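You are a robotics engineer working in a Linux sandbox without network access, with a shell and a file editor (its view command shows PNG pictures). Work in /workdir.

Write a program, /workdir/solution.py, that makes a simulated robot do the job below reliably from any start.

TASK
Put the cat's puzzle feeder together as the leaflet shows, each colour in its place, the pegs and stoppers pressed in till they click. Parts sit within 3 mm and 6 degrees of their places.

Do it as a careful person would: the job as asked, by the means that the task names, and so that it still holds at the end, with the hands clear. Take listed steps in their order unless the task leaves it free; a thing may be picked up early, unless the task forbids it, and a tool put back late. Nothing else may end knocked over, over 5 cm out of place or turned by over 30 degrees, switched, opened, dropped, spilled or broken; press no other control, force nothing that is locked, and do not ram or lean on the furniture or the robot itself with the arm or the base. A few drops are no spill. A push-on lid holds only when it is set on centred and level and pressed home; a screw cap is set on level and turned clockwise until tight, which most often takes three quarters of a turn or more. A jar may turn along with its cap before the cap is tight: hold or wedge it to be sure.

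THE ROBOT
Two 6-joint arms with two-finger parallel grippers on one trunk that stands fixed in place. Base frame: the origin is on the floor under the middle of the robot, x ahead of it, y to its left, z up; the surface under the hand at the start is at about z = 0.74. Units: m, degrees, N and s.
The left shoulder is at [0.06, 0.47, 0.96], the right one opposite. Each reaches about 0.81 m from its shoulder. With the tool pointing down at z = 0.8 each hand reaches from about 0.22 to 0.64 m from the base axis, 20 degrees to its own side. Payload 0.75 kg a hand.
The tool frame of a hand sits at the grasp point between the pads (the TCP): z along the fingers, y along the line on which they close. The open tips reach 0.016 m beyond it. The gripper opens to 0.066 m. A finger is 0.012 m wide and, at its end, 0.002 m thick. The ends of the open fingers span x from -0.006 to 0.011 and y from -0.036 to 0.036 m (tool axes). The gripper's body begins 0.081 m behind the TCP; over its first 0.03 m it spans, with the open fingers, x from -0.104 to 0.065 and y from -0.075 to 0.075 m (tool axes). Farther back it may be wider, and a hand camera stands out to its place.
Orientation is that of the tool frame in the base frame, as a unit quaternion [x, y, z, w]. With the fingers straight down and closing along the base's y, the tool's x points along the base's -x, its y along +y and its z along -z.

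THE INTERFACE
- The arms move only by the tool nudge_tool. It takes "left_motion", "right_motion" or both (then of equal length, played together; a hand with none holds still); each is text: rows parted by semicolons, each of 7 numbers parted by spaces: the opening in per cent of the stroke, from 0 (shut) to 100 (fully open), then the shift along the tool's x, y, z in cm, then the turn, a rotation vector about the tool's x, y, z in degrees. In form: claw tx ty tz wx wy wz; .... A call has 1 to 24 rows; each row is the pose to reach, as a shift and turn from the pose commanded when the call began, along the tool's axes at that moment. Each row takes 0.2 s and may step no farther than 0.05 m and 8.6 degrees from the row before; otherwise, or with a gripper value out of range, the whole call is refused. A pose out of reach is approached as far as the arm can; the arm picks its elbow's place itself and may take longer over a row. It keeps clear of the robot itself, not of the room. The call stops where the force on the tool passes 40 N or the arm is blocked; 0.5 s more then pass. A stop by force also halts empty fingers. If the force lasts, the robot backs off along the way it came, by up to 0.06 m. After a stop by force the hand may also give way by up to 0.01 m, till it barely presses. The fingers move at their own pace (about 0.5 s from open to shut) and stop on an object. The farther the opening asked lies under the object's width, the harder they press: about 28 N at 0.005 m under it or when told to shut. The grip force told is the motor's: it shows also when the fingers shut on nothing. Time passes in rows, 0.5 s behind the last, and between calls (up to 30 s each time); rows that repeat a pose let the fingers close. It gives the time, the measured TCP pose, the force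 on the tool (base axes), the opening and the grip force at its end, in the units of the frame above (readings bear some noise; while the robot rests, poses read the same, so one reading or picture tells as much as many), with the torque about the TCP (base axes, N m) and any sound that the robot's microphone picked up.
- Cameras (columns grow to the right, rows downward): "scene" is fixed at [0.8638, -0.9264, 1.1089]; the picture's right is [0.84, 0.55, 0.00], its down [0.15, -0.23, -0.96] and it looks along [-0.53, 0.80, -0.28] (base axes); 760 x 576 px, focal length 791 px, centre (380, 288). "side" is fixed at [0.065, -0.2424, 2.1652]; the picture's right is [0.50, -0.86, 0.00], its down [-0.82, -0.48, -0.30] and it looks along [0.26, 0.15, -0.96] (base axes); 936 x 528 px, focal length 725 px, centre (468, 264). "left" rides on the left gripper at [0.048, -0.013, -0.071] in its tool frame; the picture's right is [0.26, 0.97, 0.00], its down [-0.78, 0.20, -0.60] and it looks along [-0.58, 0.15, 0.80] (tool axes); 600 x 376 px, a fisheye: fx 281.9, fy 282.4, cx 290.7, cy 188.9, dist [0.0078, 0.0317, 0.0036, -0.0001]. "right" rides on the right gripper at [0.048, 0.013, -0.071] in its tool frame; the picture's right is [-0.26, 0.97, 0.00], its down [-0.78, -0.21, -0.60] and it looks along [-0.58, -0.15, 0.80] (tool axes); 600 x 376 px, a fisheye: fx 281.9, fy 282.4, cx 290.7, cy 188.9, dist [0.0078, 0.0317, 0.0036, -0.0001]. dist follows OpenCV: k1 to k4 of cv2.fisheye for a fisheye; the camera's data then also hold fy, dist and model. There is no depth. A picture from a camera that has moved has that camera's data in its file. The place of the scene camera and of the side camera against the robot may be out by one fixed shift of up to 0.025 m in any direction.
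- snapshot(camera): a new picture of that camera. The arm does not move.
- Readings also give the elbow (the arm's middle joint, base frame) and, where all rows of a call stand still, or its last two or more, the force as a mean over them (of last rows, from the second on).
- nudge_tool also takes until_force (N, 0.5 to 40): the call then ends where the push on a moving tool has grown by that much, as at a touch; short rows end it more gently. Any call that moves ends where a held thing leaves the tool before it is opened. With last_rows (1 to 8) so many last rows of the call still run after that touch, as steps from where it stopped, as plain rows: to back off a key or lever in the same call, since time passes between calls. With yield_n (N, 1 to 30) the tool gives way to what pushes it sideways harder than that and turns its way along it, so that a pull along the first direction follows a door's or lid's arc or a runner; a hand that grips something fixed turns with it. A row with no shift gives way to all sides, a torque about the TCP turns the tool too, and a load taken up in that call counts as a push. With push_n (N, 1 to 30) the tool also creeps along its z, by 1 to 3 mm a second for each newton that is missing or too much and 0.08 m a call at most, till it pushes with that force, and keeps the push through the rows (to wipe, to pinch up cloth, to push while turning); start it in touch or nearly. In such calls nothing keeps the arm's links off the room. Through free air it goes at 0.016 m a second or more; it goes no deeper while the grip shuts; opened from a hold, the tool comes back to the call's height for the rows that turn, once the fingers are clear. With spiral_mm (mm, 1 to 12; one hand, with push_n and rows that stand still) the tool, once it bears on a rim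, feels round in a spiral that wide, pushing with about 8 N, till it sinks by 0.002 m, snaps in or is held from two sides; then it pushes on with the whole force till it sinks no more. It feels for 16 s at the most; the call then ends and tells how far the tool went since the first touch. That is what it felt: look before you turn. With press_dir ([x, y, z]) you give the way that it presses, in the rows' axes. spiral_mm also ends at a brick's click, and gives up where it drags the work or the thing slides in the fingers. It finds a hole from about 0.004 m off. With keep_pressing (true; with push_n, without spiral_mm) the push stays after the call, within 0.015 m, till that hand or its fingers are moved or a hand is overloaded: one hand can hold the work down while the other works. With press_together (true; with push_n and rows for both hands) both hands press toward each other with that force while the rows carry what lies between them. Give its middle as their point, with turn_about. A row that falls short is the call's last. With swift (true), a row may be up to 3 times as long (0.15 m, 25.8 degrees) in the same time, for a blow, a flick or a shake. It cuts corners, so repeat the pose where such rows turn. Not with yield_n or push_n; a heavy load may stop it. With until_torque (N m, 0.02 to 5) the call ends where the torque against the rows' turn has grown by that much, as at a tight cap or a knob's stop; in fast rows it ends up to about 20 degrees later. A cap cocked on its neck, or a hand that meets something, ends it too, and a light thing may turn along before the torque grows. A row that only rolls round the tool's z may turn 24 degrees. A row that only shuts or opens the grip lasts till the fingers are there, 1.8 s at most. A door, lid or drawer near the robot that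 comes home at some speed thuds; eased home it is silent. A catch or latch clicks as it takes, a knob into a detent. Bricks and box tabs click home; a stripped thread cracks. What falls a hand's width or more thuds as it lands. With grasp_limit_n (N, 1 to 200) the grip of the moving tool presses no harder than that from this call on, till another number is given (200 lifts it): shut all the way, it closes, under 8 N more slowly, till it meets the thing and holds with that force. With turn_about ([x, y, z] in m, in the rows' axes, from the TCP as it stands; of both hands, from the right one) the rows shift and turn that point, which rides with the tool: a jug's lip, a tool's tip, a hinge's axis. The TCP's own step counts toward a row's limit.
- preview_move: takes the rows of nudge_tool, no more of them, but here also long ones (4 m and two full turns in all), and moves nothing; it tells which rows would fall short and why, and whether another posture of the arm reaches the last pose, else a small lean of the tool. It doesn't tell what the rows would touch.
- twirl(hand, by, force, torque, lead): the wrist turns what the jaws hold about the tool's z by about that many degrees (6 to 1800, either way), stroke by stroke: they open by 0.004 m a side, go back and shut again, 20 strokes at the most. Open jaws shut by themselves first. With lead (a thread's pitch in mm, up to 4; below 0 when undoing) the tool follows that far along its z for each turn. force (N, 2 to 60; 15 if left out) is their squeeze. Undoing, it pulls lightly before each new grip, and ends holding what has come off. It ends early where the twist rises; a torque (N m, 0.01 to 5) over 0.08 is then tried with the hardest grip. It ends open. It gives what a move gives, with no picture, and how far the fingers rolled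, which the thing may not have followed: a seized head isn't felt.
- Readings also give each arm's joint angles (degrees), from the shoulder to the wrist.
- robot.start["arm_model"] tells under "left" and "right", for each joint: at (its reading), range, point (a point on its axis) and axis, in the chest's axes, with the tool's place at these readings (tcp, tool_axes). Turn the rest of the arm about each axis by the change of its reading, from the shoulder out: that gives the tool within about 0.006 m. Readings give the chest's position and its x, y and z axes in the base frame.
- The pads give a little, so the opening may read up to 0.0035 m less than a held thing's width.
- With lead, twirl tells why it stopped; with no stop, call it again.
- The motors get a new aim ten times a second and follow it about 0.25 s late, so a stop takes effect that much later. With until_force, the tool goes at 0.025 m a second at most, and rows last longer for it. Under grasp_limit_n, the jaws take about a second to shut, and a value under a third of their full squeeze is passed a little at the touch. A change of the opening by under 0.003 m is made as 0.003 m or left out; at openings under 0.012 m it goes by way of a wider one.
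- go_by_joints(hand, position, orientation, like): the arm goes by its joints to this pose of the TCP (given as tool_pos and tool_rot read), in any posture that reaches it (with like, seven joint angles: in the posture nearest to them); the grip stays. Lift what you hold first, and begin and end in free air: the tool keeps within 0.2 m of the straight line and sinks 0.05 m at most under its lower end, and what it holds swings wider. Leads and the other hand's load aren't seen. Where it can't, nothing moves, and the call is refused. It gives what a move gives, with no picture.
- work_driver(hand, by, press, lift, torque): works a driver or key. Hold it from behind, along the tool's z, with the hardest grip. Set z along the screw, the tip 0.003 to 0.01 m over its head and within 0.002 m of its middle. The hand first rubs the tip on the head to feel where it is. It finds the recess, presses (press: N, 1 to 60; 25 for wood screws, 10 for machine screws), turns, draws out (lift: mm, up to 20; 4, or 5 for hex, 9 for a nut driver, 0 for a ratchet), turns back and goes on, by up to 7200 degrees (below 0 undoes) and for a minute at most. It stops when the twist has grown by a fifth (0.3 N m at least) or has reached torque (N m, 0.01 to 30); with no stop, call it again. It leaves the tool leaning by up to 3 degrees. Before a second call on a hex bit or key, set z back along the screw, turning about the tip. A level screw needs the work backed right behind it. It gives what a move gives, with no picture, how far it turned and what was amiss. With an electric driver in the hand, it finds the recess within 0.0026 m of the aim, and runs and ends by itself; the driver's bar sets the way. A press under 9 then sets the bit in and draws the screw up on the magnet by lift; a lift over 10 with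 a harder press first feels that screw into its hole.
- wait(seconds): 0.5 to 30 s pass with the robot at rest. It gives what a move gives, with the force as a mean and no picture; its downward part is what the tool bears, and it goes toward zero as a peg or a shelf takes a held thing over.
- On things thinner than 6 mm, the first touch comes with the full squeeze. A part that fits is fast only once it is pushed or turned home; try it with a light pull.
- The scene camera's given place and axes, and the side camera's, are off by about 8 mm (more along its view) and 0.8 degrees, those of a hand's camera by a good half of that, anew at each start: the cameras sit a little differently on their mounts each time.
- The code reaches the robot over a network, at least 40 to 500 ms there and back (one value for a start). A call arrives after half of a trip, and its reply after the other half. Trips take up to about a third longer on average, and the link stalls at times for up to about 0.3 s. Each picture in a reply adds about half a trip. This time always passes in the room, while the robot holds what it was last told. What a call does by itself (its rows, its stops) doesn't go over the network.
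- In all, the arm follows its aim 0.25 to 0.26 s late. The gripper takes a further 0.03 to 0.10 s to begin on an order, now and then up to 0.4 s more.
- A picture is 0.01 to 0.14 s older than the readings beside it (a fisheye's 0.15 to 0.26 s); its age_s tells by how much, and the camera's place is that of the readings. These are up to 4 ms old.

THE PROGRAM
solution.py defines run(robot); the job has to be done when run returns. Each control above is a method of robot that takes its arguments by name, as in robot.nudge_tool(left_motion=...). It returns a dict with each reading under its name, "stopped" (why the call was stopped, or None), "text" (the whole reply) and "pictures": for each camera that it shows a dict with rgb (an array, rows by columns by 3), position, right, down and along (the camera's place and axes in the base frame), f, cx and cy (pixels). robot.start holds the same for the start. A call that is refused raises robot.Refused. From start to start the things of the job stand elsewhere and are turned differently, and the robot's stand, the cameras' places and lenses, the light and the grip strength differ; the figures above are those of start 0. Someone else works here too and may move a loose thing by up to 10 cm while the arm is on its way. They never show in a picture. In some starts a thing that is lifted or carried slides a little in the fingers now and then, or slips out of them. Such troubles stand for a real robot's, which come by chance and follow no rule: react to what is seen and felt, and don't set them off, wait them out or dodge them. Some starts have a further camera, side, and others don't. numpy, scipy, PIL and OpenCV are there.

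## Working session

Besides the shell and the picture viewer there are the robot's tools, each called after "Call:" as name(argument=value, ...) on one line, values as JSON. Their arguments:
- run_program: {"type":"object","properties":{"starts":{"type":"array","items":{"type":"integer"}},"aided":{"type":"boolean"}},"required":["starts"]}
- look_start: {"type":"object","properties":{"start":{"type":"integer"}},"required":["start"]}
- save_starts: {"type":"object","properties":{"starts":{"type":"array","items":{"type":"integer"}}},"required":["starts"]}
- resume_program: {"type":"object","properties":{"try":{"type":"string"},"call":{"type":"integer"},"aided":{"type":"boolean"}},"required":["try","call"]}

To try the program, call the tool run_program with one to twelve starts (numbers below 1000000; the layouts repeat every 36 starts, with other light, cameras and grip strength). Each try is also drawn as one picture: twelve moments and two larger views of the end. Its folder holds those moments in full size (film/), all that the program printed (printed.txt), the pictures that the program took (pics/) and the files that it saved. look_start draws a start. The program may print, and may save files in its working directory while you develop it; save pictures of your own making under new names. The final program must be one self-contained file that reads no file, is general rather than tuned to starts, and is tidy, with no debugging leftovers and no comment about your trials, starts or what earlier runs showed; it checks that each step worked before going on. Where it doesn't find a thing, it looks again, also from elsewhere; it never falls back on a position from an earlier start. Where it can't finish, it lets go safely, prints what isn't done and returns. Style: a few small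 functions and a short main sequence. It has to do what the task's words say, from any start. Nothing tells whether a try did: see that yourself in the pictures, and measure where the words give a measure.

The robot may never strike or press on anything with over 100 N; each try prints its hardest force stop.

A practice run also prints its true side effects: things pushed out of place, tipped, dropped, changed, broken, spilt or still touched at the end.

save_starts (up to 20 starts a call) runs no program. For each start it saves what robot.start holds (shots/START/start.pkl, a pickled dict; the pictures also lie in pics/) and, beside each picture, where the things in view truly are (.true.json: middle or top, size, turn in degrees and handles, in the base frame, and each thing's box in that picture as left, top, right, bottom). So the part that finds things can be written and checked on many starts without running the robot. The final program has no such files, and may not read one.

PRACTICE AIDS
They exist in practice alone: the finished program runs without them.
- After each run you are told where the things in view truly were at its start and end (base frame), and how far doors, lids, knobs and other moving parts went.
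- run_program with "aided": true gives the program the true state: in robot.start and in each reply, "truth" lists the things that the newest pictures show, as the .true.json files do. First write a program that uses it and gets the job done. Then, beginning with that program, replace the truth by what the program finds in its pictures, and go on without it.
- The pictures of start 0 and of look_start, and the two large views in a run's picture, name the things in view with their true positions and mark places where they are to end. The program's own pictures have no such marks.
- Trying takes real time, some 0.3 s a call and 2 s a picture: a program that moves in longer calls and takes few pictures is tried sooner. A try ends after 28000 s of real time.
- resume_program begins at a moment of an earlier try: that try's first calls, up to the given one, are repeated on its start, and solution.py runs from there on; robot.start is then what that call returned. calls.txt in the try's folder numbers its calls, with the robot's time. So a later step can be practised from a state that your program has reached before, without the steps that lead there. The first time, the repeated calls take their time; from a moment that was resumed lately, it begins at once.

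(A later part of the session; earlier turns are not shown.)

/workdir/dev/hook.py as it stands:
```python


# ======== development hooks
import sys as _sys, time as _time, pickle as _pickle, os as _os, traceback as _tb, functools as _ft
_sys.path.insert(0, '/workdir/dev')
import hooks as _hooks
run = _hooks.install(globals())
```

```bash
cd /workdir; ls; ls src dev; wc -l src/*.py dev/hook*.py; cat dev/mk.sh
```

```text
dev
mont.py
pics
runs
shots
solution.py
src
start0
dev:
D.pkl
D2.pkl
__pycache__
ba.py
cal.pkl
core.py
det.sh
exp1.py
fake.py
hook.py
hooks.py
kin.py
mk.sh
pl.sh
probe6.py
probe7.py
probe8.py
probe9.py
s1.py
s2.py
s3.py
s4.py
s5.py
s6.py
s7.py
s8.py
s9.py
sheet.py
show.py
spy.py
t1.py
t2.py
t3.py
t4.py
t5.py
t6.py
t7.py
t8.py
t9.py
tools.py
u1.py
u2.py
u3.py
u4.py
u5.py
u6.py
u7.py
u8.py
u9.py
v1.py
v2.py
v3.py
vis.py
w1.py
w2.py
w3.py
w4.py
w5.py
w6.py
w7.py
w8.py
x1.py
x2.py
x3.py
x4.py
x5.py
x6.py
x7.py

src:
p1_geometry.py
p2_models.py
p3_vision.py
p4_arm.py
p5_plan.py
p6_cell.py
p7_route.py
p8_work.py
  174 src/p1_geometry.py
  103 src/p2_models.py
  183 src/p3_vision.py
  207 src/p4_arm.py
  154 src/p5_plan.py
  255 src/p6_cell.py
  125 src/p7_route.py
  334 src/p8_work.py
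    7 dev/hook.py
   80 dev/hooks.py
 1622 total
cd /workdir; cat src/p*.py > dev/core.py
[ "$1" = sol ] && cat dev/core.py $2 dev/hook.py > solution.py
true
```

```bash
cd /workdir; cat src/p1*.py src/p2*.py
```

```text
"""Puts the cat's puzzle feeder together.

The hand cameras match outlines of the base, the mat and the parts against each picture. That gives
the places of the parts and keeps a calibration of both arms up to date. A planner picks grasps that
clear the scene, with a put-down or a hand-over where one grasp can't do. Poses are 4 x 4 matrices in
the mat's frame (z = 0 on its top) unless a name says otherwise.
"""
import re
from dataclasses import dataclass, field, replace
from itertools import product

import cv2
import numpy as np
from scipy.spatial import ConvexHull
from scipy.spatial.transform import Rotation

cv2.setNumThreads(1)
RNG = np.random.default_rng(0)
DEG = np.pi / 180
X, Y, Z = np.eye(3)


class Trouble(Exception):
    """A step did not work out."""


# ---------------------------------------------------------------- geometry

def pose(turn=np.eye(3), place=(0, 0, 0)):
    turn, place = np.asarray(turn), np.asarray(place)
    out = np.zeros(np.broadcast_shapes(turn.shape[:-2], place.shape[:-1]) + (4, 4))
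    out[..., :3, :3], out[..., :3, 3], out[..., 3, 3] = turn, place, 1
    return out


def shift(place):
    return pose(place=place)


def spin(axis, angle):
    """The turn about the x, y or z axis (0, 1, 2)."""
    out, i, j = shift(np.zeros(np.shape(angle) + (3,))), (axis + 1) % 3, (axis + 2) % 3
    out[..., i, i] = out[..., j, j] = np.cos(angle)
    out[..., j, i], out[..., i, j] = np.sin(angle), -np.sin(angle)
    return out


def flat_pose(x, y, yaw, z=0.0):
    return shift(np.stack(np.broadcast_arrays(x, y, z), -1)) @ spin(2, yaw)


def planar(T):
    return T[0, 3], T[1, 3], np.arctan2(T[1, 0], T[0, 0])


def inv(T):
    back = np.swapaxes(T[..., :3, :3], -1, -2)
    return pose(back, -(back @ T[..., :3, 3:])[..., 0])


def twist(x):
    x = np.array(x, float)
    return pose(Rotation.from_rotvec(x[..., 3:]).as_matrix(), x[..., :3])


def untwist(T):
    return np.concatenate([T[..., :3, 3], Rotation.from_matrix(T[..., :3, :3]).as_rotvec()], -1)


def carry(T, points):
    return points @ np.swapaxes(T[..., :3, :3], -1, -2) + T[..., None, :3, 3]


def norm(v):
    return np.linalg.norm(v, axis=-1)


def unit(v):
    return v / np.maximum(norm(v), 1e-12)[..., None]


def grid(*axes):
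    return np.stack(np.meshgrid(*axes, indexing="ij"), -1).reshape(-1, len(axes))


def ring(x, y, z, radius, n=32):
    angle = np.arange(n) * 2 * np.pi / n
    return np.c_[x + radius * np.cos(angle), y + radius * np.sin(angle), np.full(n, z)]


def rect(x, y, z, width, depth):
    return np.array([[x + i * width / 2, y + j * depth / 2, z] for i, j in ((-1, -1), (1, -1), (1, 1), (-1, 1))])


def block(x, y, width, depth, low, high):
    return np.vstack([rect(x, y, low, width, depth), rect(x, y, high, width, depth)])


def lathe(*profile):
    return np.vstack([ring(0, 0, z, radius * 1.003) for radius, z in profile])


def faces(points):
    return np.unique(ConvexHull(points).equations.round(6), axis=0)


def outside(planes, points):
    """How far each point lies outside each convex body: (bodies, points)."""
    return (planes[..., :3] @ points.T + planes[..., 3:]).max(-2)


def hidden(eye, points, planes, grow=0.0):
    """Which points lie behind any of the convex bodies, seen from the eye."""
    near = planes[..., :3] @ eye[:, None] + planes[..., 3:] - grow
    far = planes[..., :3] @ points.T + planes[..., 3:] - grow
    cross = near / (near - far + 1e-12)
    enter, leave = np.where(near >= far, cross, 0).max(-2), np.where(near < far, cross, 1).min(-2)
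    return (np.maximum(enter, 0) < np.minimum(leave, 1)).any(0)


def creases(points):
    """The edges of a convex body: both ends and the normals of both faces."""
    hull = ConvexHull(points)
    normal = hull.equations[:, :3]
    return [(points[corner[k - 1]], points[corner[k - 2]], normal[i], normal[j])
            for i, corner in enumerate(hull.simplices) for k, j in enumerate(hull.neighbors[i])
            if i < j and normal[i] @ normal[j] < 0.99999]


class Shape:
    """A body made of convex pieces, with sampled edges. Marks are loops drawn on faces that look up."""
    SIDES = np.vstack([ring(0, 0, 0, 1, 12), Z, -Z])

    def __init__(self, *pieces, marks=(), edged=True, step=0.0015):
        self.corners = np.vstack(pieces)
        self.middle = (self.corners.min(0) + self.corners.max(0)) / 2
        self.radius = norm(self.corners - self.middle).max()
        self.hulls = np.array([np.c_[self.SIDES, -(piece @ self.SIDES.T).max(0)] for piece in pieces])
        self.pieces = [faces(piece)[None] for piece in pieces if edged]
        edges = [edge for piece in pieces if edged for edge in creases(piece)]
        edges += [(a, b, Z, Z) for loop in marks for a, b in zip(loop, np.roll(loop, -1, 0))]
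        a, b, left, right = map(np.array, zip(*edges))
        count = np.ceil(norm(b - a) / step).astype(int)
        i = np.repeat(np.arange(len(a)), count)
        along = (np.concatenate([np.arange(n) for n in count]) + 0.5) / count[i]
        points = a[i] + along[:, None] * (b - a)[i]
        mark = (left == right).all(1)[i]
        keep = np.ones(len(i), bool)
        for piece, sign in product(self.pieces, (1, -1)):
            keep &= mark | (outside(piece, points + sign * 1e-4 * unit(left - right)[i])[0] > -1e-6)
        i = i[keep]
        self.points, self.along, self.left, self.right = points[keep], unit(b - a)[i], left[i], right[i]
        self.length = (norm(b - a) / count)[i]
        self.mark, picks = mark[keep], [0]
        for _ in range(39):
            picks.append(norm(self.points[:, None] - self.points[picks]).min(1).argmax())
        self.samples = self.points[picks]
        self.sharp = self.mark | ((self.left * self.right).sum(1) < 0.6)

    def outline(self, eye, gap):
        """Edge points seen from the eye, about gap radians apart: places, directions and how plain they should be."""
        sight = eye - self.points
        left, right = (sight * self.left).sum(1) > 0, (sight * self.right).sum(1) > 0
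        i = np.flatnonzero((left != right) | (left & self.sharp))
        run = np.cumsum(self.length[i] * norm(np.cross(sight[i], self.along[i])) / norm(sight[i]) ** 2)
        i = i[np.diff(run // gap, prepend=-1) > 0]
        for piece in self.pieces:
            i = i[~hidden(eye, self.points[i], piece, -2e-4)]
        return self.points[i], self.along[i], np.where((left != right) | self.mark, 1, 0.3)[i]

    def bounds(self, T):
        return self.hulls @ inv(T)


# ---------------------------------------------------------------- the kit

TABLE, DECK, MAT_HEIGHT = -0.012, 0.022, 0.752
POST_HOLES = [(-0.135, 0.06), (-0.015, 0.06)]
TALL_HOLES = [(0.045, 0.07), (0.133, 0.07), (0.089, 0.024)]
SHORT_HOLES = [(0.089, 0.07), (0.045, 0.024), (0.133, 0.024)]
FENCE_SLOTS = [(0.056, -0.052), (0.094, -0.052), (0.132, -0.052)]
RECESSES = [(-0.125, -0.054), (-0.064, -0.054), (-0.003, -0.054)]
PEG_RACK = [(u, v) for u in (0.245, 0.3, 0.355) for v in (0.032, 0.088)]
STOPPER_RACK = [(-0.218, 0.022), (-0.218, 0.078)]
STANDS = [(0.3, 0.06, 0.17, 0.1, 0.014), (0.29, -0.085, 0.13, 0.084, 0.012), (-0.335, 0.025, 0.1, 0.036, 0.016),
          (-0.218, 0.05, 0.028, 0.096, 0.015)]

BASE = Shape(block(0, 0, 0.32, 0.2, 0, DECK), edged=False, marks=[
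    rect(0, 0, DECK, 0.32, 0.2), *[rect(*at, DECK, 0.0144, 0.0223) for at in POST_HOLES],
    *[ring(*at, DECK, 0.0051, 16) for at in TALL_HOLES + SHORT_HOLES],
    *[rect(*at, DECK, 0.0067, 0.0707) for at in FENCE_SLOTS], *[ring(*at, DECK, 0.0227) for at in RECESSES]])
MAT = Shape(
    block(0, -0.0158, 0.84, 0.31, TABLE, 0), *[block(*stand[:4], 0, stand[4]) for stand in STANDS],
    *[block(u, v, 0.009, 0.009, 0, 0.008) for u in (-0.34, -0.28) for v in (0.087, 0.115)], edged=False, step=0.003,
    marks=[rect(0, -0.0158, 0, 0.8376, 0.3075), *[rect(u, v, h, w, d) for u, v, w, d, h in STANDS],
           *[ring(*at, 0.014, 0.0055, 16) for at in PEG_RACK]])
LEAFLET = Shape(block(0, 0.1485, 0.42, 0.297, -0.15, 0), edged=False, step=0.006, marks=[rect(0, 0.1485, 0, 0.42, 0.297)])
LEAN = shift((TABLE + 0.005) * Z) @ spin(0, 60 * DEG)


def peg(height):
    head = [(0.009 * np.cos(a), height - 0.009 + 0.009 * np.sin(a)) for a in np.radians([0, 22, 45, 67, 85])]
    return Shape(lathe((0.009, 0), *head), lathe((0.0049, 0.001), (0.0049, -0.011), (0.003, -0.013)))


def fence():
    y = np.array([-0.035, -0.031, -0.0215, -0.0135, -0.004, 0.004, 0.0135, 0.0215, 0.031, 0.035])
    top = 0.0368 + 0.0036 * np.cos(y * 2 * np.pi / 0.035)
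    return Shape(*[np.array([(x, y[k], z) for x in (-0.003, 0.003) for k in piece for z in (0, top[k])])
                   for piece in ((0, 1, 2), (2, 3), (3, 4, 5, 6), (6, 7), (7, 8, 9))])


POST = Shape(block(0, 0, 0.0138, 0.0218, 0, 0.0615), *[block(0, y, 0.0138, 0.0073, 0.0615, 0.085) for y in (-0.00725, 0.00725)])
DRUM = Shape(lathe((0.0162, -0.05), (0.019, -0.0472), (0.019, 0.0472), (0.0162, 0.05)), lathe((0.002, -0.069), (0.002, 0.069)))
STOPPER = Shape(block(0, 0, 0.0136, 0.0214, 0, 0.012), block(0, 0, 0.0128, 0.0063, -0.014, 0.001))
TALL, SHORT, FENCE = peg(0.052), peg(0.03), fence()
WELL = Shape(lathe((0.022, 0), (0.022, 0.03)), marks=[ring(0, 0, 0.03, 0.0192)])
COVER = Shape(lathe((0.024, 0.007), (0.024, 0.0105)), lathe((0.0077, 0.01), (0.0077, 0.026), (0.005, 0.029)),
              lathe((0.018, 0), (0.018, 0.008)))


# ---------------------------------------------------------------- the arms

TIP = np.array([0.0035, 0, 0.0155])
STROKE = 0.066
LIMITS = np.radians([[-170, -98, 16, -168, 12, -168], [170, 66, 170, 168, 119, 168]])
MOUNTS = {1: pose(Rotation.from_quat([0.24892, 0.19166, -0.57908, -0.75231]).as_matrix(), [0.048, -0.013, -0.071]),
          -1: pose(Rotation.from_quat([0.19166, 0.24892, -0.75231, -0.57908]).as_matrix(), [0.048, 0.013, -0.071])}
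UPPER_ARM, FOREARM, HAND = np.array([0.06, 0, 0.3]), 0.3, 0.1997
FINGER = [np.array([(-0.0013, 0, 0.0155), (0.0084, 0, 0.0155), (-0.0013, 0.0023, 0.0155), (0.0084, 0.0023, 0.0155),
                    (-0.027, 0.007, -0.056), (-0.027, 0.02, -0.056), (0.0195, 0.0055, -0.04), (0.0205, 0.0285, -0.044),
                    (0, 0.03, -0.06)]),
          np.vstack([ring(0.0205, -0.054, y, 0.0095, 12)[:, [0, 2, 1]] for y in (0.006, 0.029)]),
          block(-0.0025, 0.018, 0.049, 0.024, -0.085, -0.06)]
FINGER_FACETS = [np.linspace(corners, np.roll(corners, -1, 0), 12, axis=1).reshape(-1, 3)
                 for piece in FINGER for corners in piece[ConvexHull(piece).simplices]]
FINGER_EDGES = [((-0.0013, 0, 0.0155), (0.0084, 0, 0.0155), 4), ((-0.0013, 0, 0.0155), (-0.025, 0.0065, -0.05), 30),
                ((0.0084, 0.0023, 0.0155), (0.0165, 0.02, -0.025), 22)]


class OpenFingers:
    """The edges of the open fingers that the hand's own camera sees."""

    @staticmethod
    def outline(*_):
        points = np.vstack([np.linspace(a, b, n + 2)[1:-1] for a, b, n in FINGER_EDGES]) + 0.03295 * Y
        along = np.vstack([np.tile(unit(np.subtract(b, a)), (n, 1)) for a, b, n in FINGER_EDGES])
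        points, along = (np.vstack([a, a * [1, -1, 1]]) for a in (points, along))
        return points, along, np.ones(len(points))


def links(side, q):
    """The elbow's and the tool's pose in the robot's frame; side is 1 for the left arm, -1 for the right."""
    q = np.moveaxis(q, -1, 0)
    elbow = shift([0.06, 0.47 * side, 0.96]) @ spin(2, -side * q[0]) @ spin(1, q[1]) @ shift(UPPER_ARM) @ spin(1, q[2])
    wrist = elbow @ shift(FOREARM * Z) @ spin(2, -side * q[3]) @ spin(1, q[4]) @ spin(2, -side * q[5])
    return elbow, wrist @ shift(HAND * Z)


def solve_arm(side, tool):
    """The joint angles for tool poses in the robot's frame; out of reach the elbow comes out straight."""
    wrist = tool[..., :3, 3] - HAND * tool[..., :3, 2] - [0.06, 0.47 * side, 0.96]
    upper, kink = norm(UPPER_ARM), np.arctan2(UPPER_ARM[0], UPPER_ARM[2])
    bend = np.arccos(np.clip((norm(wrist) ** 2 - upper ** 2 - FOREARM ** 2) / (2 * upper * FOREARM), -1, 1))
    waist = np.arctan2(wrist[..., 1], wrist[..., 0])
    shoulder = (np.arctan2(norm(wrist[..., :2]), wrist[..., 2]) - kink
                - np.arctan2(FOREARM * np.sin(bend), upper + FOREARM * np.cos(bend)))
    rest = spin(1, -shoulder - bend - kink) @ spin(2, -waist) @ tool
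    return np.stack([-side * waist, shoulder, bend + kink, -side * np.arctan2(rest[..., 1, 2], rest[..., 0, 2]),
                     np.arccos(np.clip(rest[..., 2, 2], -1, 1)), -side * np.arctan2(rest[..., 2, 1], -rest[..., 2, 0])], -1)


def aim(place, heading, lean=0, roll=0):
    """A tool pose that points down and leans toward the heading (degrees), where its camera looks unless rolled."""
    return shift(place) @ spin(2, heading * DEG) @ spin(1, np.pi - lean * DEG) @ spin(2, roll * DEG)
```

```bash
cd /workdir; cat src/p3*.py src/p4*.py
```

```text
# ---------------------------------------------------------------- pictures

class View:
    """One picture of a hand camera, with the arm's readings and the camera's pose."""

    def __init__(self, picture, arm, fingers=True):
        self.picture, self.rgb, self.arm, self.maps = picture, picture["rgb"], arm, {}
        self.focal, self.centre = np.array([picture["f"], picture["fy"]]), np.array([picture["cx"], picture["cy"]])
        self.lens = np.r_[picture["dist"][::-1], 1]
        axes = Rotation.from_matrix(np.c_[picture["right"], picture["down"], picture["along"]]).as_matrix()
        self.q = solve_arm(arm.side, pose(axes, picture["position"]) @ inv(MOUNTS[arm.side]))
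        self.pose = arm.tool(self.q) @ arm.mount
        self.tones = (cv2.GaussianBlur(np.sqrt(self.rgb + np.float32(8)), (0, 0), 0.7) * 320).astype(np.int16)
        self.clear = cv2.circle(np.zeros(self.rgb.shape[:2], np.uint8), self.centre.astype(int), 307, 1, -1)
        for side, corners in product((1, -1) if fingers else (), FINGER_FACETS):
            self.blot(self.clear, carry(inv(arm.mount), (corners + arm.width / 2 * Y) * [1, side, 1]))
        self.clear = cv2.erode(self.clear, np.ones((7, 7)), borderValue=0)

    def project(self, points):
        """Pixels of points given in the camera's frame."""
        off = np.sqrt(points[..., 0] ** 2 + points[..., 1] ** 2) + 1e-9
        angle = np.minimum(np.arctan2(off, points[..., 2]), 2)
        return points[..., :2] * (angle * np.polyval(self.lens, angle * angle) / off)[..., None] * self.focal + self.centre

    def blot(self, mask, rim):
        cv2.fillPoly(mask, [self.project(rim).round().astype(np.int32)], 0)

    def sees(self, points, blockers=None):
        """Which points (camera's frame) are in the picture and behind neither the fingers nor the blockers."""
        free = self.sample(self.clear, self.project(points)[None])[0] > 0 if len(points) else np.zeros(0, bool)
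        if blockers is not None and len(blockers):
            free[free] = ~hidden(np.zeros(3), points[free], blockers, 0.0007)
        return free

    def outline(self, shape, T, gap, blockers=None):
        """The part of the shape's outline that shows when the shape stands at T in the camera's frame."""
        outline = shape.outline(inv(T)[:3, 3], gap)
        seen = self.sees(carry(T, outline[0]), blockers)
        return [a[seen] for a in outline]

    @staticmethod
    def sample(image, pixels):
        pixels = pixels.astype(np.float32)
        return cv2.remap(image, pixels[..., 0], pixels[..., 1], cv2.INTER_LINEAR).astype(np.float32)

    def likeness(self, paint):
        """How much each pixel looks like a paint, 0 to 255: hue, range of saturation, range of brightness."""
        if paint not in self.maps:
            hue, dull, vivid, dark, bright = paint
            r, g, b = cv2.split(cv2.GaussianBlur(self.rgb * self.arm.gains.astype(np.float32), (0, 0), 0.8))
            tint = (r - g + 0.577j * (r + g - 2 * b)) / (r + g + b + 30) * np.complex64(np.exp(-1j * hue * DEG))
            stray = abs(tint.imag) / (0.03 + 0.13 * abs(tint.real))
            margins = (np.minimum(tint.real - dull, vivid - tint.real) / (0.02 + 0.15 * dull), (1 - stray) * 3,
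                       np.minimum(r + g + b - 3 * dark, 3 * bright - r - g - b) / 30)
            self.maps[paint] = (255 * np.prod([0.5 + 0.5 * np.tanh(m) for m in margins], 0)).astype(np.uint8)
        return self.maps[paint]

    def edge_map(self, blur):
        """Blurred edge strength as a vector at twice the edge's angle, so that crossing edges count against."""
        if blur not in self.maps:
            du, dv = (cv2.Sobel(self.tones, cv2.CV_32F, *order) / 64 for order in ((1, 0), (0, 1)))
            uu, uv, vv = (cv2.transform(a, np.ones((1, 3))) for a in (du * du, du * dv, dv * dv))
            strength = np.dstack([vv - uu, -2 * uv]) / (np.sqrt(uu + vv)[..., None] + 15) ** 2
            self.maps[blur] = (cv2.GaussianBlur(strength * self.clear[..., None], (0, 0), blur) * (1 + blur) * 500).astype(np.int16)
        return self.maps[blur]

    def match(self, outline, poses, blur):
        """How well the outline lies on edges at each pose (camera's frame), summed over its points."""
        points, along, plain = outline
        if not len(points):
            return np.zeros(len(poses))
        if len(poses) > 2000:
            return np.concatenate([self.match(outline, some, blur) for some in np.array_split(poses, len(poses) // 1000)])
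        pixels = self.project(carry(poses, points))
        u, v = np.moveaxis(self.project(carry(poses, points + 1e-4 * along)) - pixels, -1, 0)
        edge = self.sample(self.edge_map(blur), pixels)
        return ((edge[..., 0] * (u * u - v * v) + edge[..., 1] * 2 * u * v) / (u * u + v * v + 1e-12)) @ plain / 1000

    def nearest_edges(self, pixels, across, reach):
        """The offset to the best edge across each pixel, and a weight for it."""
        steps = np.arange(-reach - 1, reach + 1.01, 0.5)
        line = pixels[:, None] + steps[:, None] * across[:, None]
        tones = sum(self.sample(self.tones, line + k * across[:, None, ::-1] * [1, -1]) for k in (-1.2, 0, 1.2)) / 48
        slope = norm(tones[:, 2:] - tones[:, :-2])
        before, here, after = slope[:, :-2], slope[:, 1:-1], slope[:, 2:]
        weight = ((here >= after) & (here > before)) * (here / (here + 12)) ** 2
        best = np.arange(len(pixels)), np.argmax(weight * np.exp(-(steps[2:-2] / reach) ** 2), 1)
        fine = 0.25 * (after - before)[best] / np.maximum((2 * here - before - after)[best], 1e-6)
        return steps[2:-2][best[1]] + np.clip(fine, -0.5, 0.5), weight[best]


@dataclass
class Fit:
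    x: np.ndarray
    spread: np.ndarray
    hits: np.ndarray
    counts: np.ndarray

    @property
    def share(self):
        return self.hits.sum() / (self.counts.sum() + 5)


def climb(frames, targets, spread, blurs, tries=400):
    """A random search for the offsets, on less and less blurred edges."""
    best, root = np.zeros((1, len(spread))), np.linalg.cholesky(spread)
    for k, blur in enumerate(blurs):
        x = best[RNG.integers(len(best), size=tries)] + 0.65 ** k * RNG.normal(size=(tries, len(root))) @ root.T
        x[:len(best)] = best
        poses = frames(x)
        score = sum(view.match(view.outline(shape, poses[0, i], 0.03, blockers), poses[:, i], blur)
                    for i, (view, shape, blockers) in enumerate(targets))
        best = x[np.argsort(-score)[:6]]
    return best[0]


def fit(frames, targets, spread, blurs=(), reaches=(5, 3, 2, 2), gap=0.012, trust=1.0):
    """Finds the offsets x that lay outlines on picture edges, given their prior covariance and the trust in an edge point.

    targets lists (view, shape, blockers); frames maps rows of x to each target's pose in its camera's frame.
    """
    x, prior = climb(frames, targets, spread, blurs), np.linalg.inv(spread) / trust
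    for reach in reaches:
        poses = frames(x + 1e-6 * np.eye(len(x) + 1, len(x), -1))
        rows = [np.zeros((0, len(x) + 4))]
        for i, (view, shape, blockers) in enumerate(targets):
            points, along, plain = view.outline(shape, poses[0, i], gap, blockers)
            if len(points):
                pixels = view.project(carry(poses[:, i], points))
                across = unit(view.project(carry(poses[0, i], points + 1e-4 * along)) - pixels[0])[:, ::-1] * [1, -1]
                slopes = ((pixels[1:] - pixels[0]) * across).sum(-1).T / 1e-6
                rows.append(np.c_[(slopes, *view.nearest_edges(pixels[0], across, reach), plain, np.full(len(points), i))])
        rows, step = np.vstack(rows), 0 * x
        slopes, (offset, weight, plain, which) = rows[:, :-4], rows[:, -4:].T
        for _ in range(4):
            weighted = slopes.T * 2 * weight * plain / (1 + ((offset - slopes @ step) * 4 / reach) ** 2)
            information = weighted @ slopes + prior
            step = np.linalg.solve(information, weighted @ offset - prior @ x)
        x = x + step
    hit = (abs(offset - slopes @ step) < 1) & (weight > 0.12)
    return Fit(x, np.linalg.inv(information), *(np.bincount(which.astype(int), w, len(targets)) for w in (hit * plain, plain)))


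def fit_pose(shape, T, views, sigma, about=None, blockers=lambda view: None, **options):
    """Refines the pose of a shape in several views; sigma is the prior spread of a twist in the frame about."""
    about, cameras = T if about is None else about, np.array([inv(view.pose) for view in views])
    found = fit(lambda x: cameras @ (about @ twist(x) @ inv(about) @ T)[:, None],
                [(view, shape, blockers(view)) for view in views], np.diag(np.square(sigma)), **options)
    return about @ twist(found.x) @ inv(about) @ T, found


def painted(paint, points, views, masks):
    """How well the points (rows, columns, 3) show the paint, as a mean over the views that see them."""
    total, weight = 0, 4
    for view, mask in zip(views, masks):
        local = carry(inv(view.pose).astype(np.float32), points.astype(np.float32))
        pixels = view.project(local)
        seen = view.sample(mask, pixels) / (norm(local) ** 2 + 0.02)
        total, weight = total + seen * view.sample(view.likeness(paint), pixels) / 255, weight + seen
    return total / weight


def sweep(shape, poses, views, sigma, blurs, keep=6):
    """Tries a shape that shows from above at many poses, and refines the best few that differ."""
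    score, found = 0, []
    for camera, view in ((inv(view.pose), view) for view in views):
        score += view.match(shape.outline(inv(camera @ poses[len(poses) // 2])[:3, 3], 0.06), camera @ poses, blurs[0])
    poses = poses[np.argsort(-score)[:2000]]
    while len(found) < keep and len(poses):
        found.append(fit_pose(shape, poses[0], views, sigma, blurs=blurs, reaches=(6, 4, 3, 2)))
        poses = poses[norm(carry(poses, shape.corners) - carry(poses[0], shape.corners)).max(1) > 0.03]
    return max(found, key=lambda one: one[1].hits.sum() * one[1].share)


def find_mount(pictures, arm):
    """Where the camera sits on the hand, from the open fingers in its pictures."""
    views = [View(picture, arm, False) for picture in pictures]
    for view in views:
        view.pose = np.eye(4)
    return inv(fit_pose(OpenFingers, inv(MOUNTS[arm.side]), views, np.array([4, 4, 5, 4, 4, 4]) * 1e-3,
                        blurs=(4, 4, 2.5, 2.5, 1.5, 1), reaches=(6, 4, 3, 2))[0])


# ---------------------------------------------------------------- calibration and motion

class Rig:
    """A Kalman filter over each arm's joint and shoulder offsets against the mat, and the base's x, y and yaw on it."""
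    ARM, BOARD = {1: slice(0, 9), -1: slice(9, 18)}, slice(18, 21)

    def __init__(self):
        self.robot = inv(flat_pose(0.45, 0, -np.pi / 2, MAT_HEIGHT))
        self.state = np.zeros(21)
        self.spread = np.diag(np.square([0.08, 0.02, 0.02, 0.08, 0.08, 0.08, 0.03, 0.03, 0.008] * 2 + [0] * 3))

    @property
    def base(self):
        return flat_pose(*self.state[self.BOARD])

    def tool(self, side, q, x=0):
        """The tool's true pose at these joint readings."""
        offsets = (self.state + x)[..., self.ARM[side]]
        return self.robot @ shift(offsets[..., 6:]) @ links(side, q + offsets[..., :6])[1]

    def joints(self, side, tool):
        """The joint readings at which the tool truly stands at this pose."""
        offsets = self.state[self.ARM[side]]
        return solve_arm(side, shift(-offsets[6:]) @ inv(self.robot) @ tool) - offsets[:6]

    def frames(self, view, x):
        camera = inv(self.tool(view.arm.side, view.q, x) @ view.arm.mount)
        return np.stack([camera, camera @ flat_pose(*(self.state + x)[:, self.BOARD].T)], 1)

    def loosen(self, which, sigma):
        self.spread[which, which] += np.diag(np.square(sigma))

    def reset(self, base):
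        """Starts over with the base at this pose."""
        self.state[self.BOARD] = planar(base)
        self.loosen(self.BOARD, [0.004, 0.004, 0.02])
        for which in self.ARM.values():
            self.loosen(which, [0.005] * 9)

    def adopt(self, view):
        """Takes in the pose that was found for this view."""
        x, noise = np.zeros(21), np.diag(np.repeat([0.003, 0.01], 3) ** 2)
        for _ in range(5):
            miss = untwist(self.frames(view, x + 1e-6 * np.eye(22, 21, -1))[:, 0] @ view.pose)
            slopes = (miss[1:] - miss[0]).T / 1e-6
            gain = self.spread @ slopes.T @ np.linalg.inv(slopes @ self.spread @ slopes.T + noise)
            x = gain @ (slopes @ x - miss[0])
        self.state, self.spread = self.state + x, self.spread - gain @ slopes @ self.spread

    def register(self, view, blockers):
        """Fits the mat and the base in the view and sets its pose. Returns whether both are where expected."""
        self.loosen(self.ARM[view.arm.side], [5e-4] * 3 + [1e-3] * 3 + [1e-4] * 3)
        view.pose = self.tool(view.arm.side, view.q) @ view.arm.mount
        targets = [(view, MAT, np.vstack([blockers, BASE.bounds(self.base)]) @ view.pose), (view, BASE, blockers @ view.pose)]
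        found = fit(lambda x: self.frames(view, x), targets, self.spread, gap=0.016)
        for doubt in (0, 1, 4):
            if (found.hits < 0.75 * found.counts - 5).any():
                spread = 4 * self.spread + doubt * np.diag(np.square([0.005] * 20 + [0.01]))
                again = fit(lambda x: self.frames(view, x), targets, spread, (7, 5, 3.5, 2.5, 1.5), gap=0.016)
                found = again if again.share > found.share + 15 / (found.counts.sum() + 5) else found
        if (found.hits < 0.45 * found.counts - 12).any():
            return False
        self.state, self.spread = self.state + found.x, (found.spread + found.spread.T) / 2
        view.pose = self.tool(view.arm.side, view.q) @ view.arm.mount
        return True


class Link:
    """The robot's controls, with the newest readings and whether the last catch that was heard took hold."""

    def __init__(self, robot):
        self.robot, self.readings, self.latched = robot, robot.start, False

    def __call__(self, control, **arguments):
        try:
            reply = getattr(self.robot, control)(**arguments)
        except self.robot.Refused as refusal:
            raise Trouble(str(refusal))
        self.readings = {**self.readings, **reply}
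        for sound in re.findall(r"\b(snap|click|pop)\b", " ".join(re.findall("heard:.*", reply["text"]))):
            self.latched = sound != "pop"
        return reply


class Arm:
    """One arm. Its joints stick and sag, so each order leads its aim by the lag that is to be expected."""
    STIFFNESS = np.array([120, 265, 280, 58, 100, 20])
    STILL = np.radians([0.04, 0.08, 0.08, 0.05, 0.05, 0.1])

    def __init__(self, link, rig, side):
        self.link, self.rig, self.side, self.name = link, rig, side, "left" if side > 0 else "right"
        self.mount, self.gains, self.opening, self.bias = MOUNTS[side], np.ones(3), STROKE, np.zeros((2, 6))
        self.held = self.grip = self.first_grip = self.order = None

    @property
    def q(self):
        turn = Rotation.from_quat(self.link.readings[self.name + "_tool_rot"]).as_matrix()
        return solve_arm(self.side, pose(turn, self.link.readings[self.name + "_tool_pos"]))

    @property
    def width(self):
        return self.link.readings[self.name + "_grip_width"]

    def tool(self, q=None):
        return self.rig.tool(self.side, self.q if q is None else q)

    def joints(self, tool):
        return self.rig.joints(self.side, tool)

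    def hulls(self):
        return hand_hulls(self.tool(), self.width)

    def order_for(self, q, way=0):
        """The order that brings the joints to q when they come along this way."""
        reach = 0.306 * np.sin(q[1] + 0.2) + 0.3 * np.sin(q[1] + q[2])
        falling, rising = self.bias + np.radians([[0.28, 3.8 * reach, 0.9, 0.1, 0.12, 0.3], [-0.28, 0.85 * reach, 0.1, -0.12, -0.06, -0.26]])
        return q - (rising + falling + (rising - falling) * np.clip(way / self.STILL, -1, 1)) / 2

    def go(self, order):
        """Gives the joints one order. This lands more exactly than rows do."""
        T = links(self.side, order)[1]
        reply = self.link("go_by_joints", hand=self.name, position=T[:3, 3].tolist(),
                          orientation=Rotation.from_matrix(T[:3, :3]).as_quat().tolist(), like=np.insert(order / DEG, 2, 0).tolist())
        self.order = order
        return reply["stopped"]

    def anchor(self):
        """Gives the arm a known order for where it stands, since rows count from the last order."""
        self.go(self.order_for(self.q))

    def unless(self, stopped):
        if stopped:
            self.anchor()
            raise Trouble(stopped)

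    def nudge(self, rows, **options):
        claw = np.clip(100 * self.opening / STROKE, 0, 100)
        text = ";".join(" ".join(f"{v:.4f}" for v in (claw, *row)) for row in rows * np.repeat([100, 1 / DEG], 3))
        return self.link("nudge_tool", **{self.name + "_motion": text}, **options)["stopped"]

    def send(self, orders, opening=None):
        """Plays joint orders as rows, adding rows where a step is too long."""
        self.opening, path = self.opening if opening is None else opening, [self.order]
        for order in orders:
            poses = links(self.side, np.linspace(path[-1], order, 9))[1]
            steps = untwist(inv(poses[:-1]) @ poses[1:]) * 8
            rows = 1 + int(max(norm(steps[:, :3]).max() / 0.044, norm(steps[:, 3:]).max() / (7.8 * DEG)))
            path += list(np.linspace(path[-1], order, rows + 1)[1:])
        for some in np.array_split(np.array(path[1:]), 1 + (len(path) - 2) // 24):
            stopped = self.nudge(untwist(inv(links(self.side, self.order)[1]) @ links(self.side, some)[1]))
            self.order = some[-1]
            self.unless(stopped or abs(self.q - self.order).max() > 8 * DEG and "the arm fell short")

    def follow(self, path, opening=None):
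        """Moves through joint readings, after taking up the joints' play."""
        path = [self.q, *path]
        ways = np.diff(path, axis=0)
        orders = [self.order_for(q, way) for q, way in zip(path, [ways[0], *ways])]
        self.send(orders + orders[-1:], opening)

    def glide(self, tool):
        """Moves the tool in a straight line."""
        start = self.tool()
        self.follow(self.near(self.joints(start @ twist(np.linspace(0, 1, 4)[1:, None] * untwist(inv(start) @ tool)))))

    def near(self, q):
        if abs(q - self.q).max() > 60 * DEG:
            raise Trouble("the arm can't go straight there")
        return q

    def step(self, tool, push=0, at=TIP):
        """A short move to a pose, at which a point of the tool is to push straight down with that force."""
        q = self.near(self.joints(tool))
        heights = carry(self.tool(q + 1e-6 * np.eye(7, 6, -1)), at[None])[:, 0, 2]
        q = q - (heights[1:] - heights[0]) / 1e-6 * push / self.STIFFNESS
        self.unless(self.go(self.order_for(q, q - self.q)))

    def creep(self, tool):
        """A short move in free air, which teaches the lags."""
        way = self.joints(tool) - self.q
        self.step(tool)
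        error = np.clip(self.q - self.joints(tool), -0.4 * DEG, 0.4 * DEG) * [way < -2 * self.STILL, way > 2 * self.STILL]
        self.bias = np.clip(self.bias + [0.25, 0.25, 0.15, 0.1, 0.1, 0.1] * error, -0.6 * DEG, 0.6 * DEG)

    def press(self, tool, at, forces):
        """Presses ever harder till it clicks, and eases off."""
        for force in forces:
            if not self.link.latched:
                self.step(tool, force, at)
        self.anchor()

    def seek(self):
        """Feels round for the hole under the held part."""
        here, below = links(self.side, self.joints(shift([0 * Z, -0.01 * Z]) @ self.tool()))[1]
        way = unit((below - here)[:3, 3] @ links(self.side, self.order)[1][:3, :3])
        self.nudge(np.zeros((2, 6)), push_n=4, spiral_mm=4, press_dir=way.tolist())
        self.anchor()

    def squeeze(self, opening):
        self.send([self.order] * 3, opening)

    def let_go(self, opening):
        self.held = None
        self.squeeze(opening)
        self.glide(self.tool() @ shift(-BACK * Z))
```

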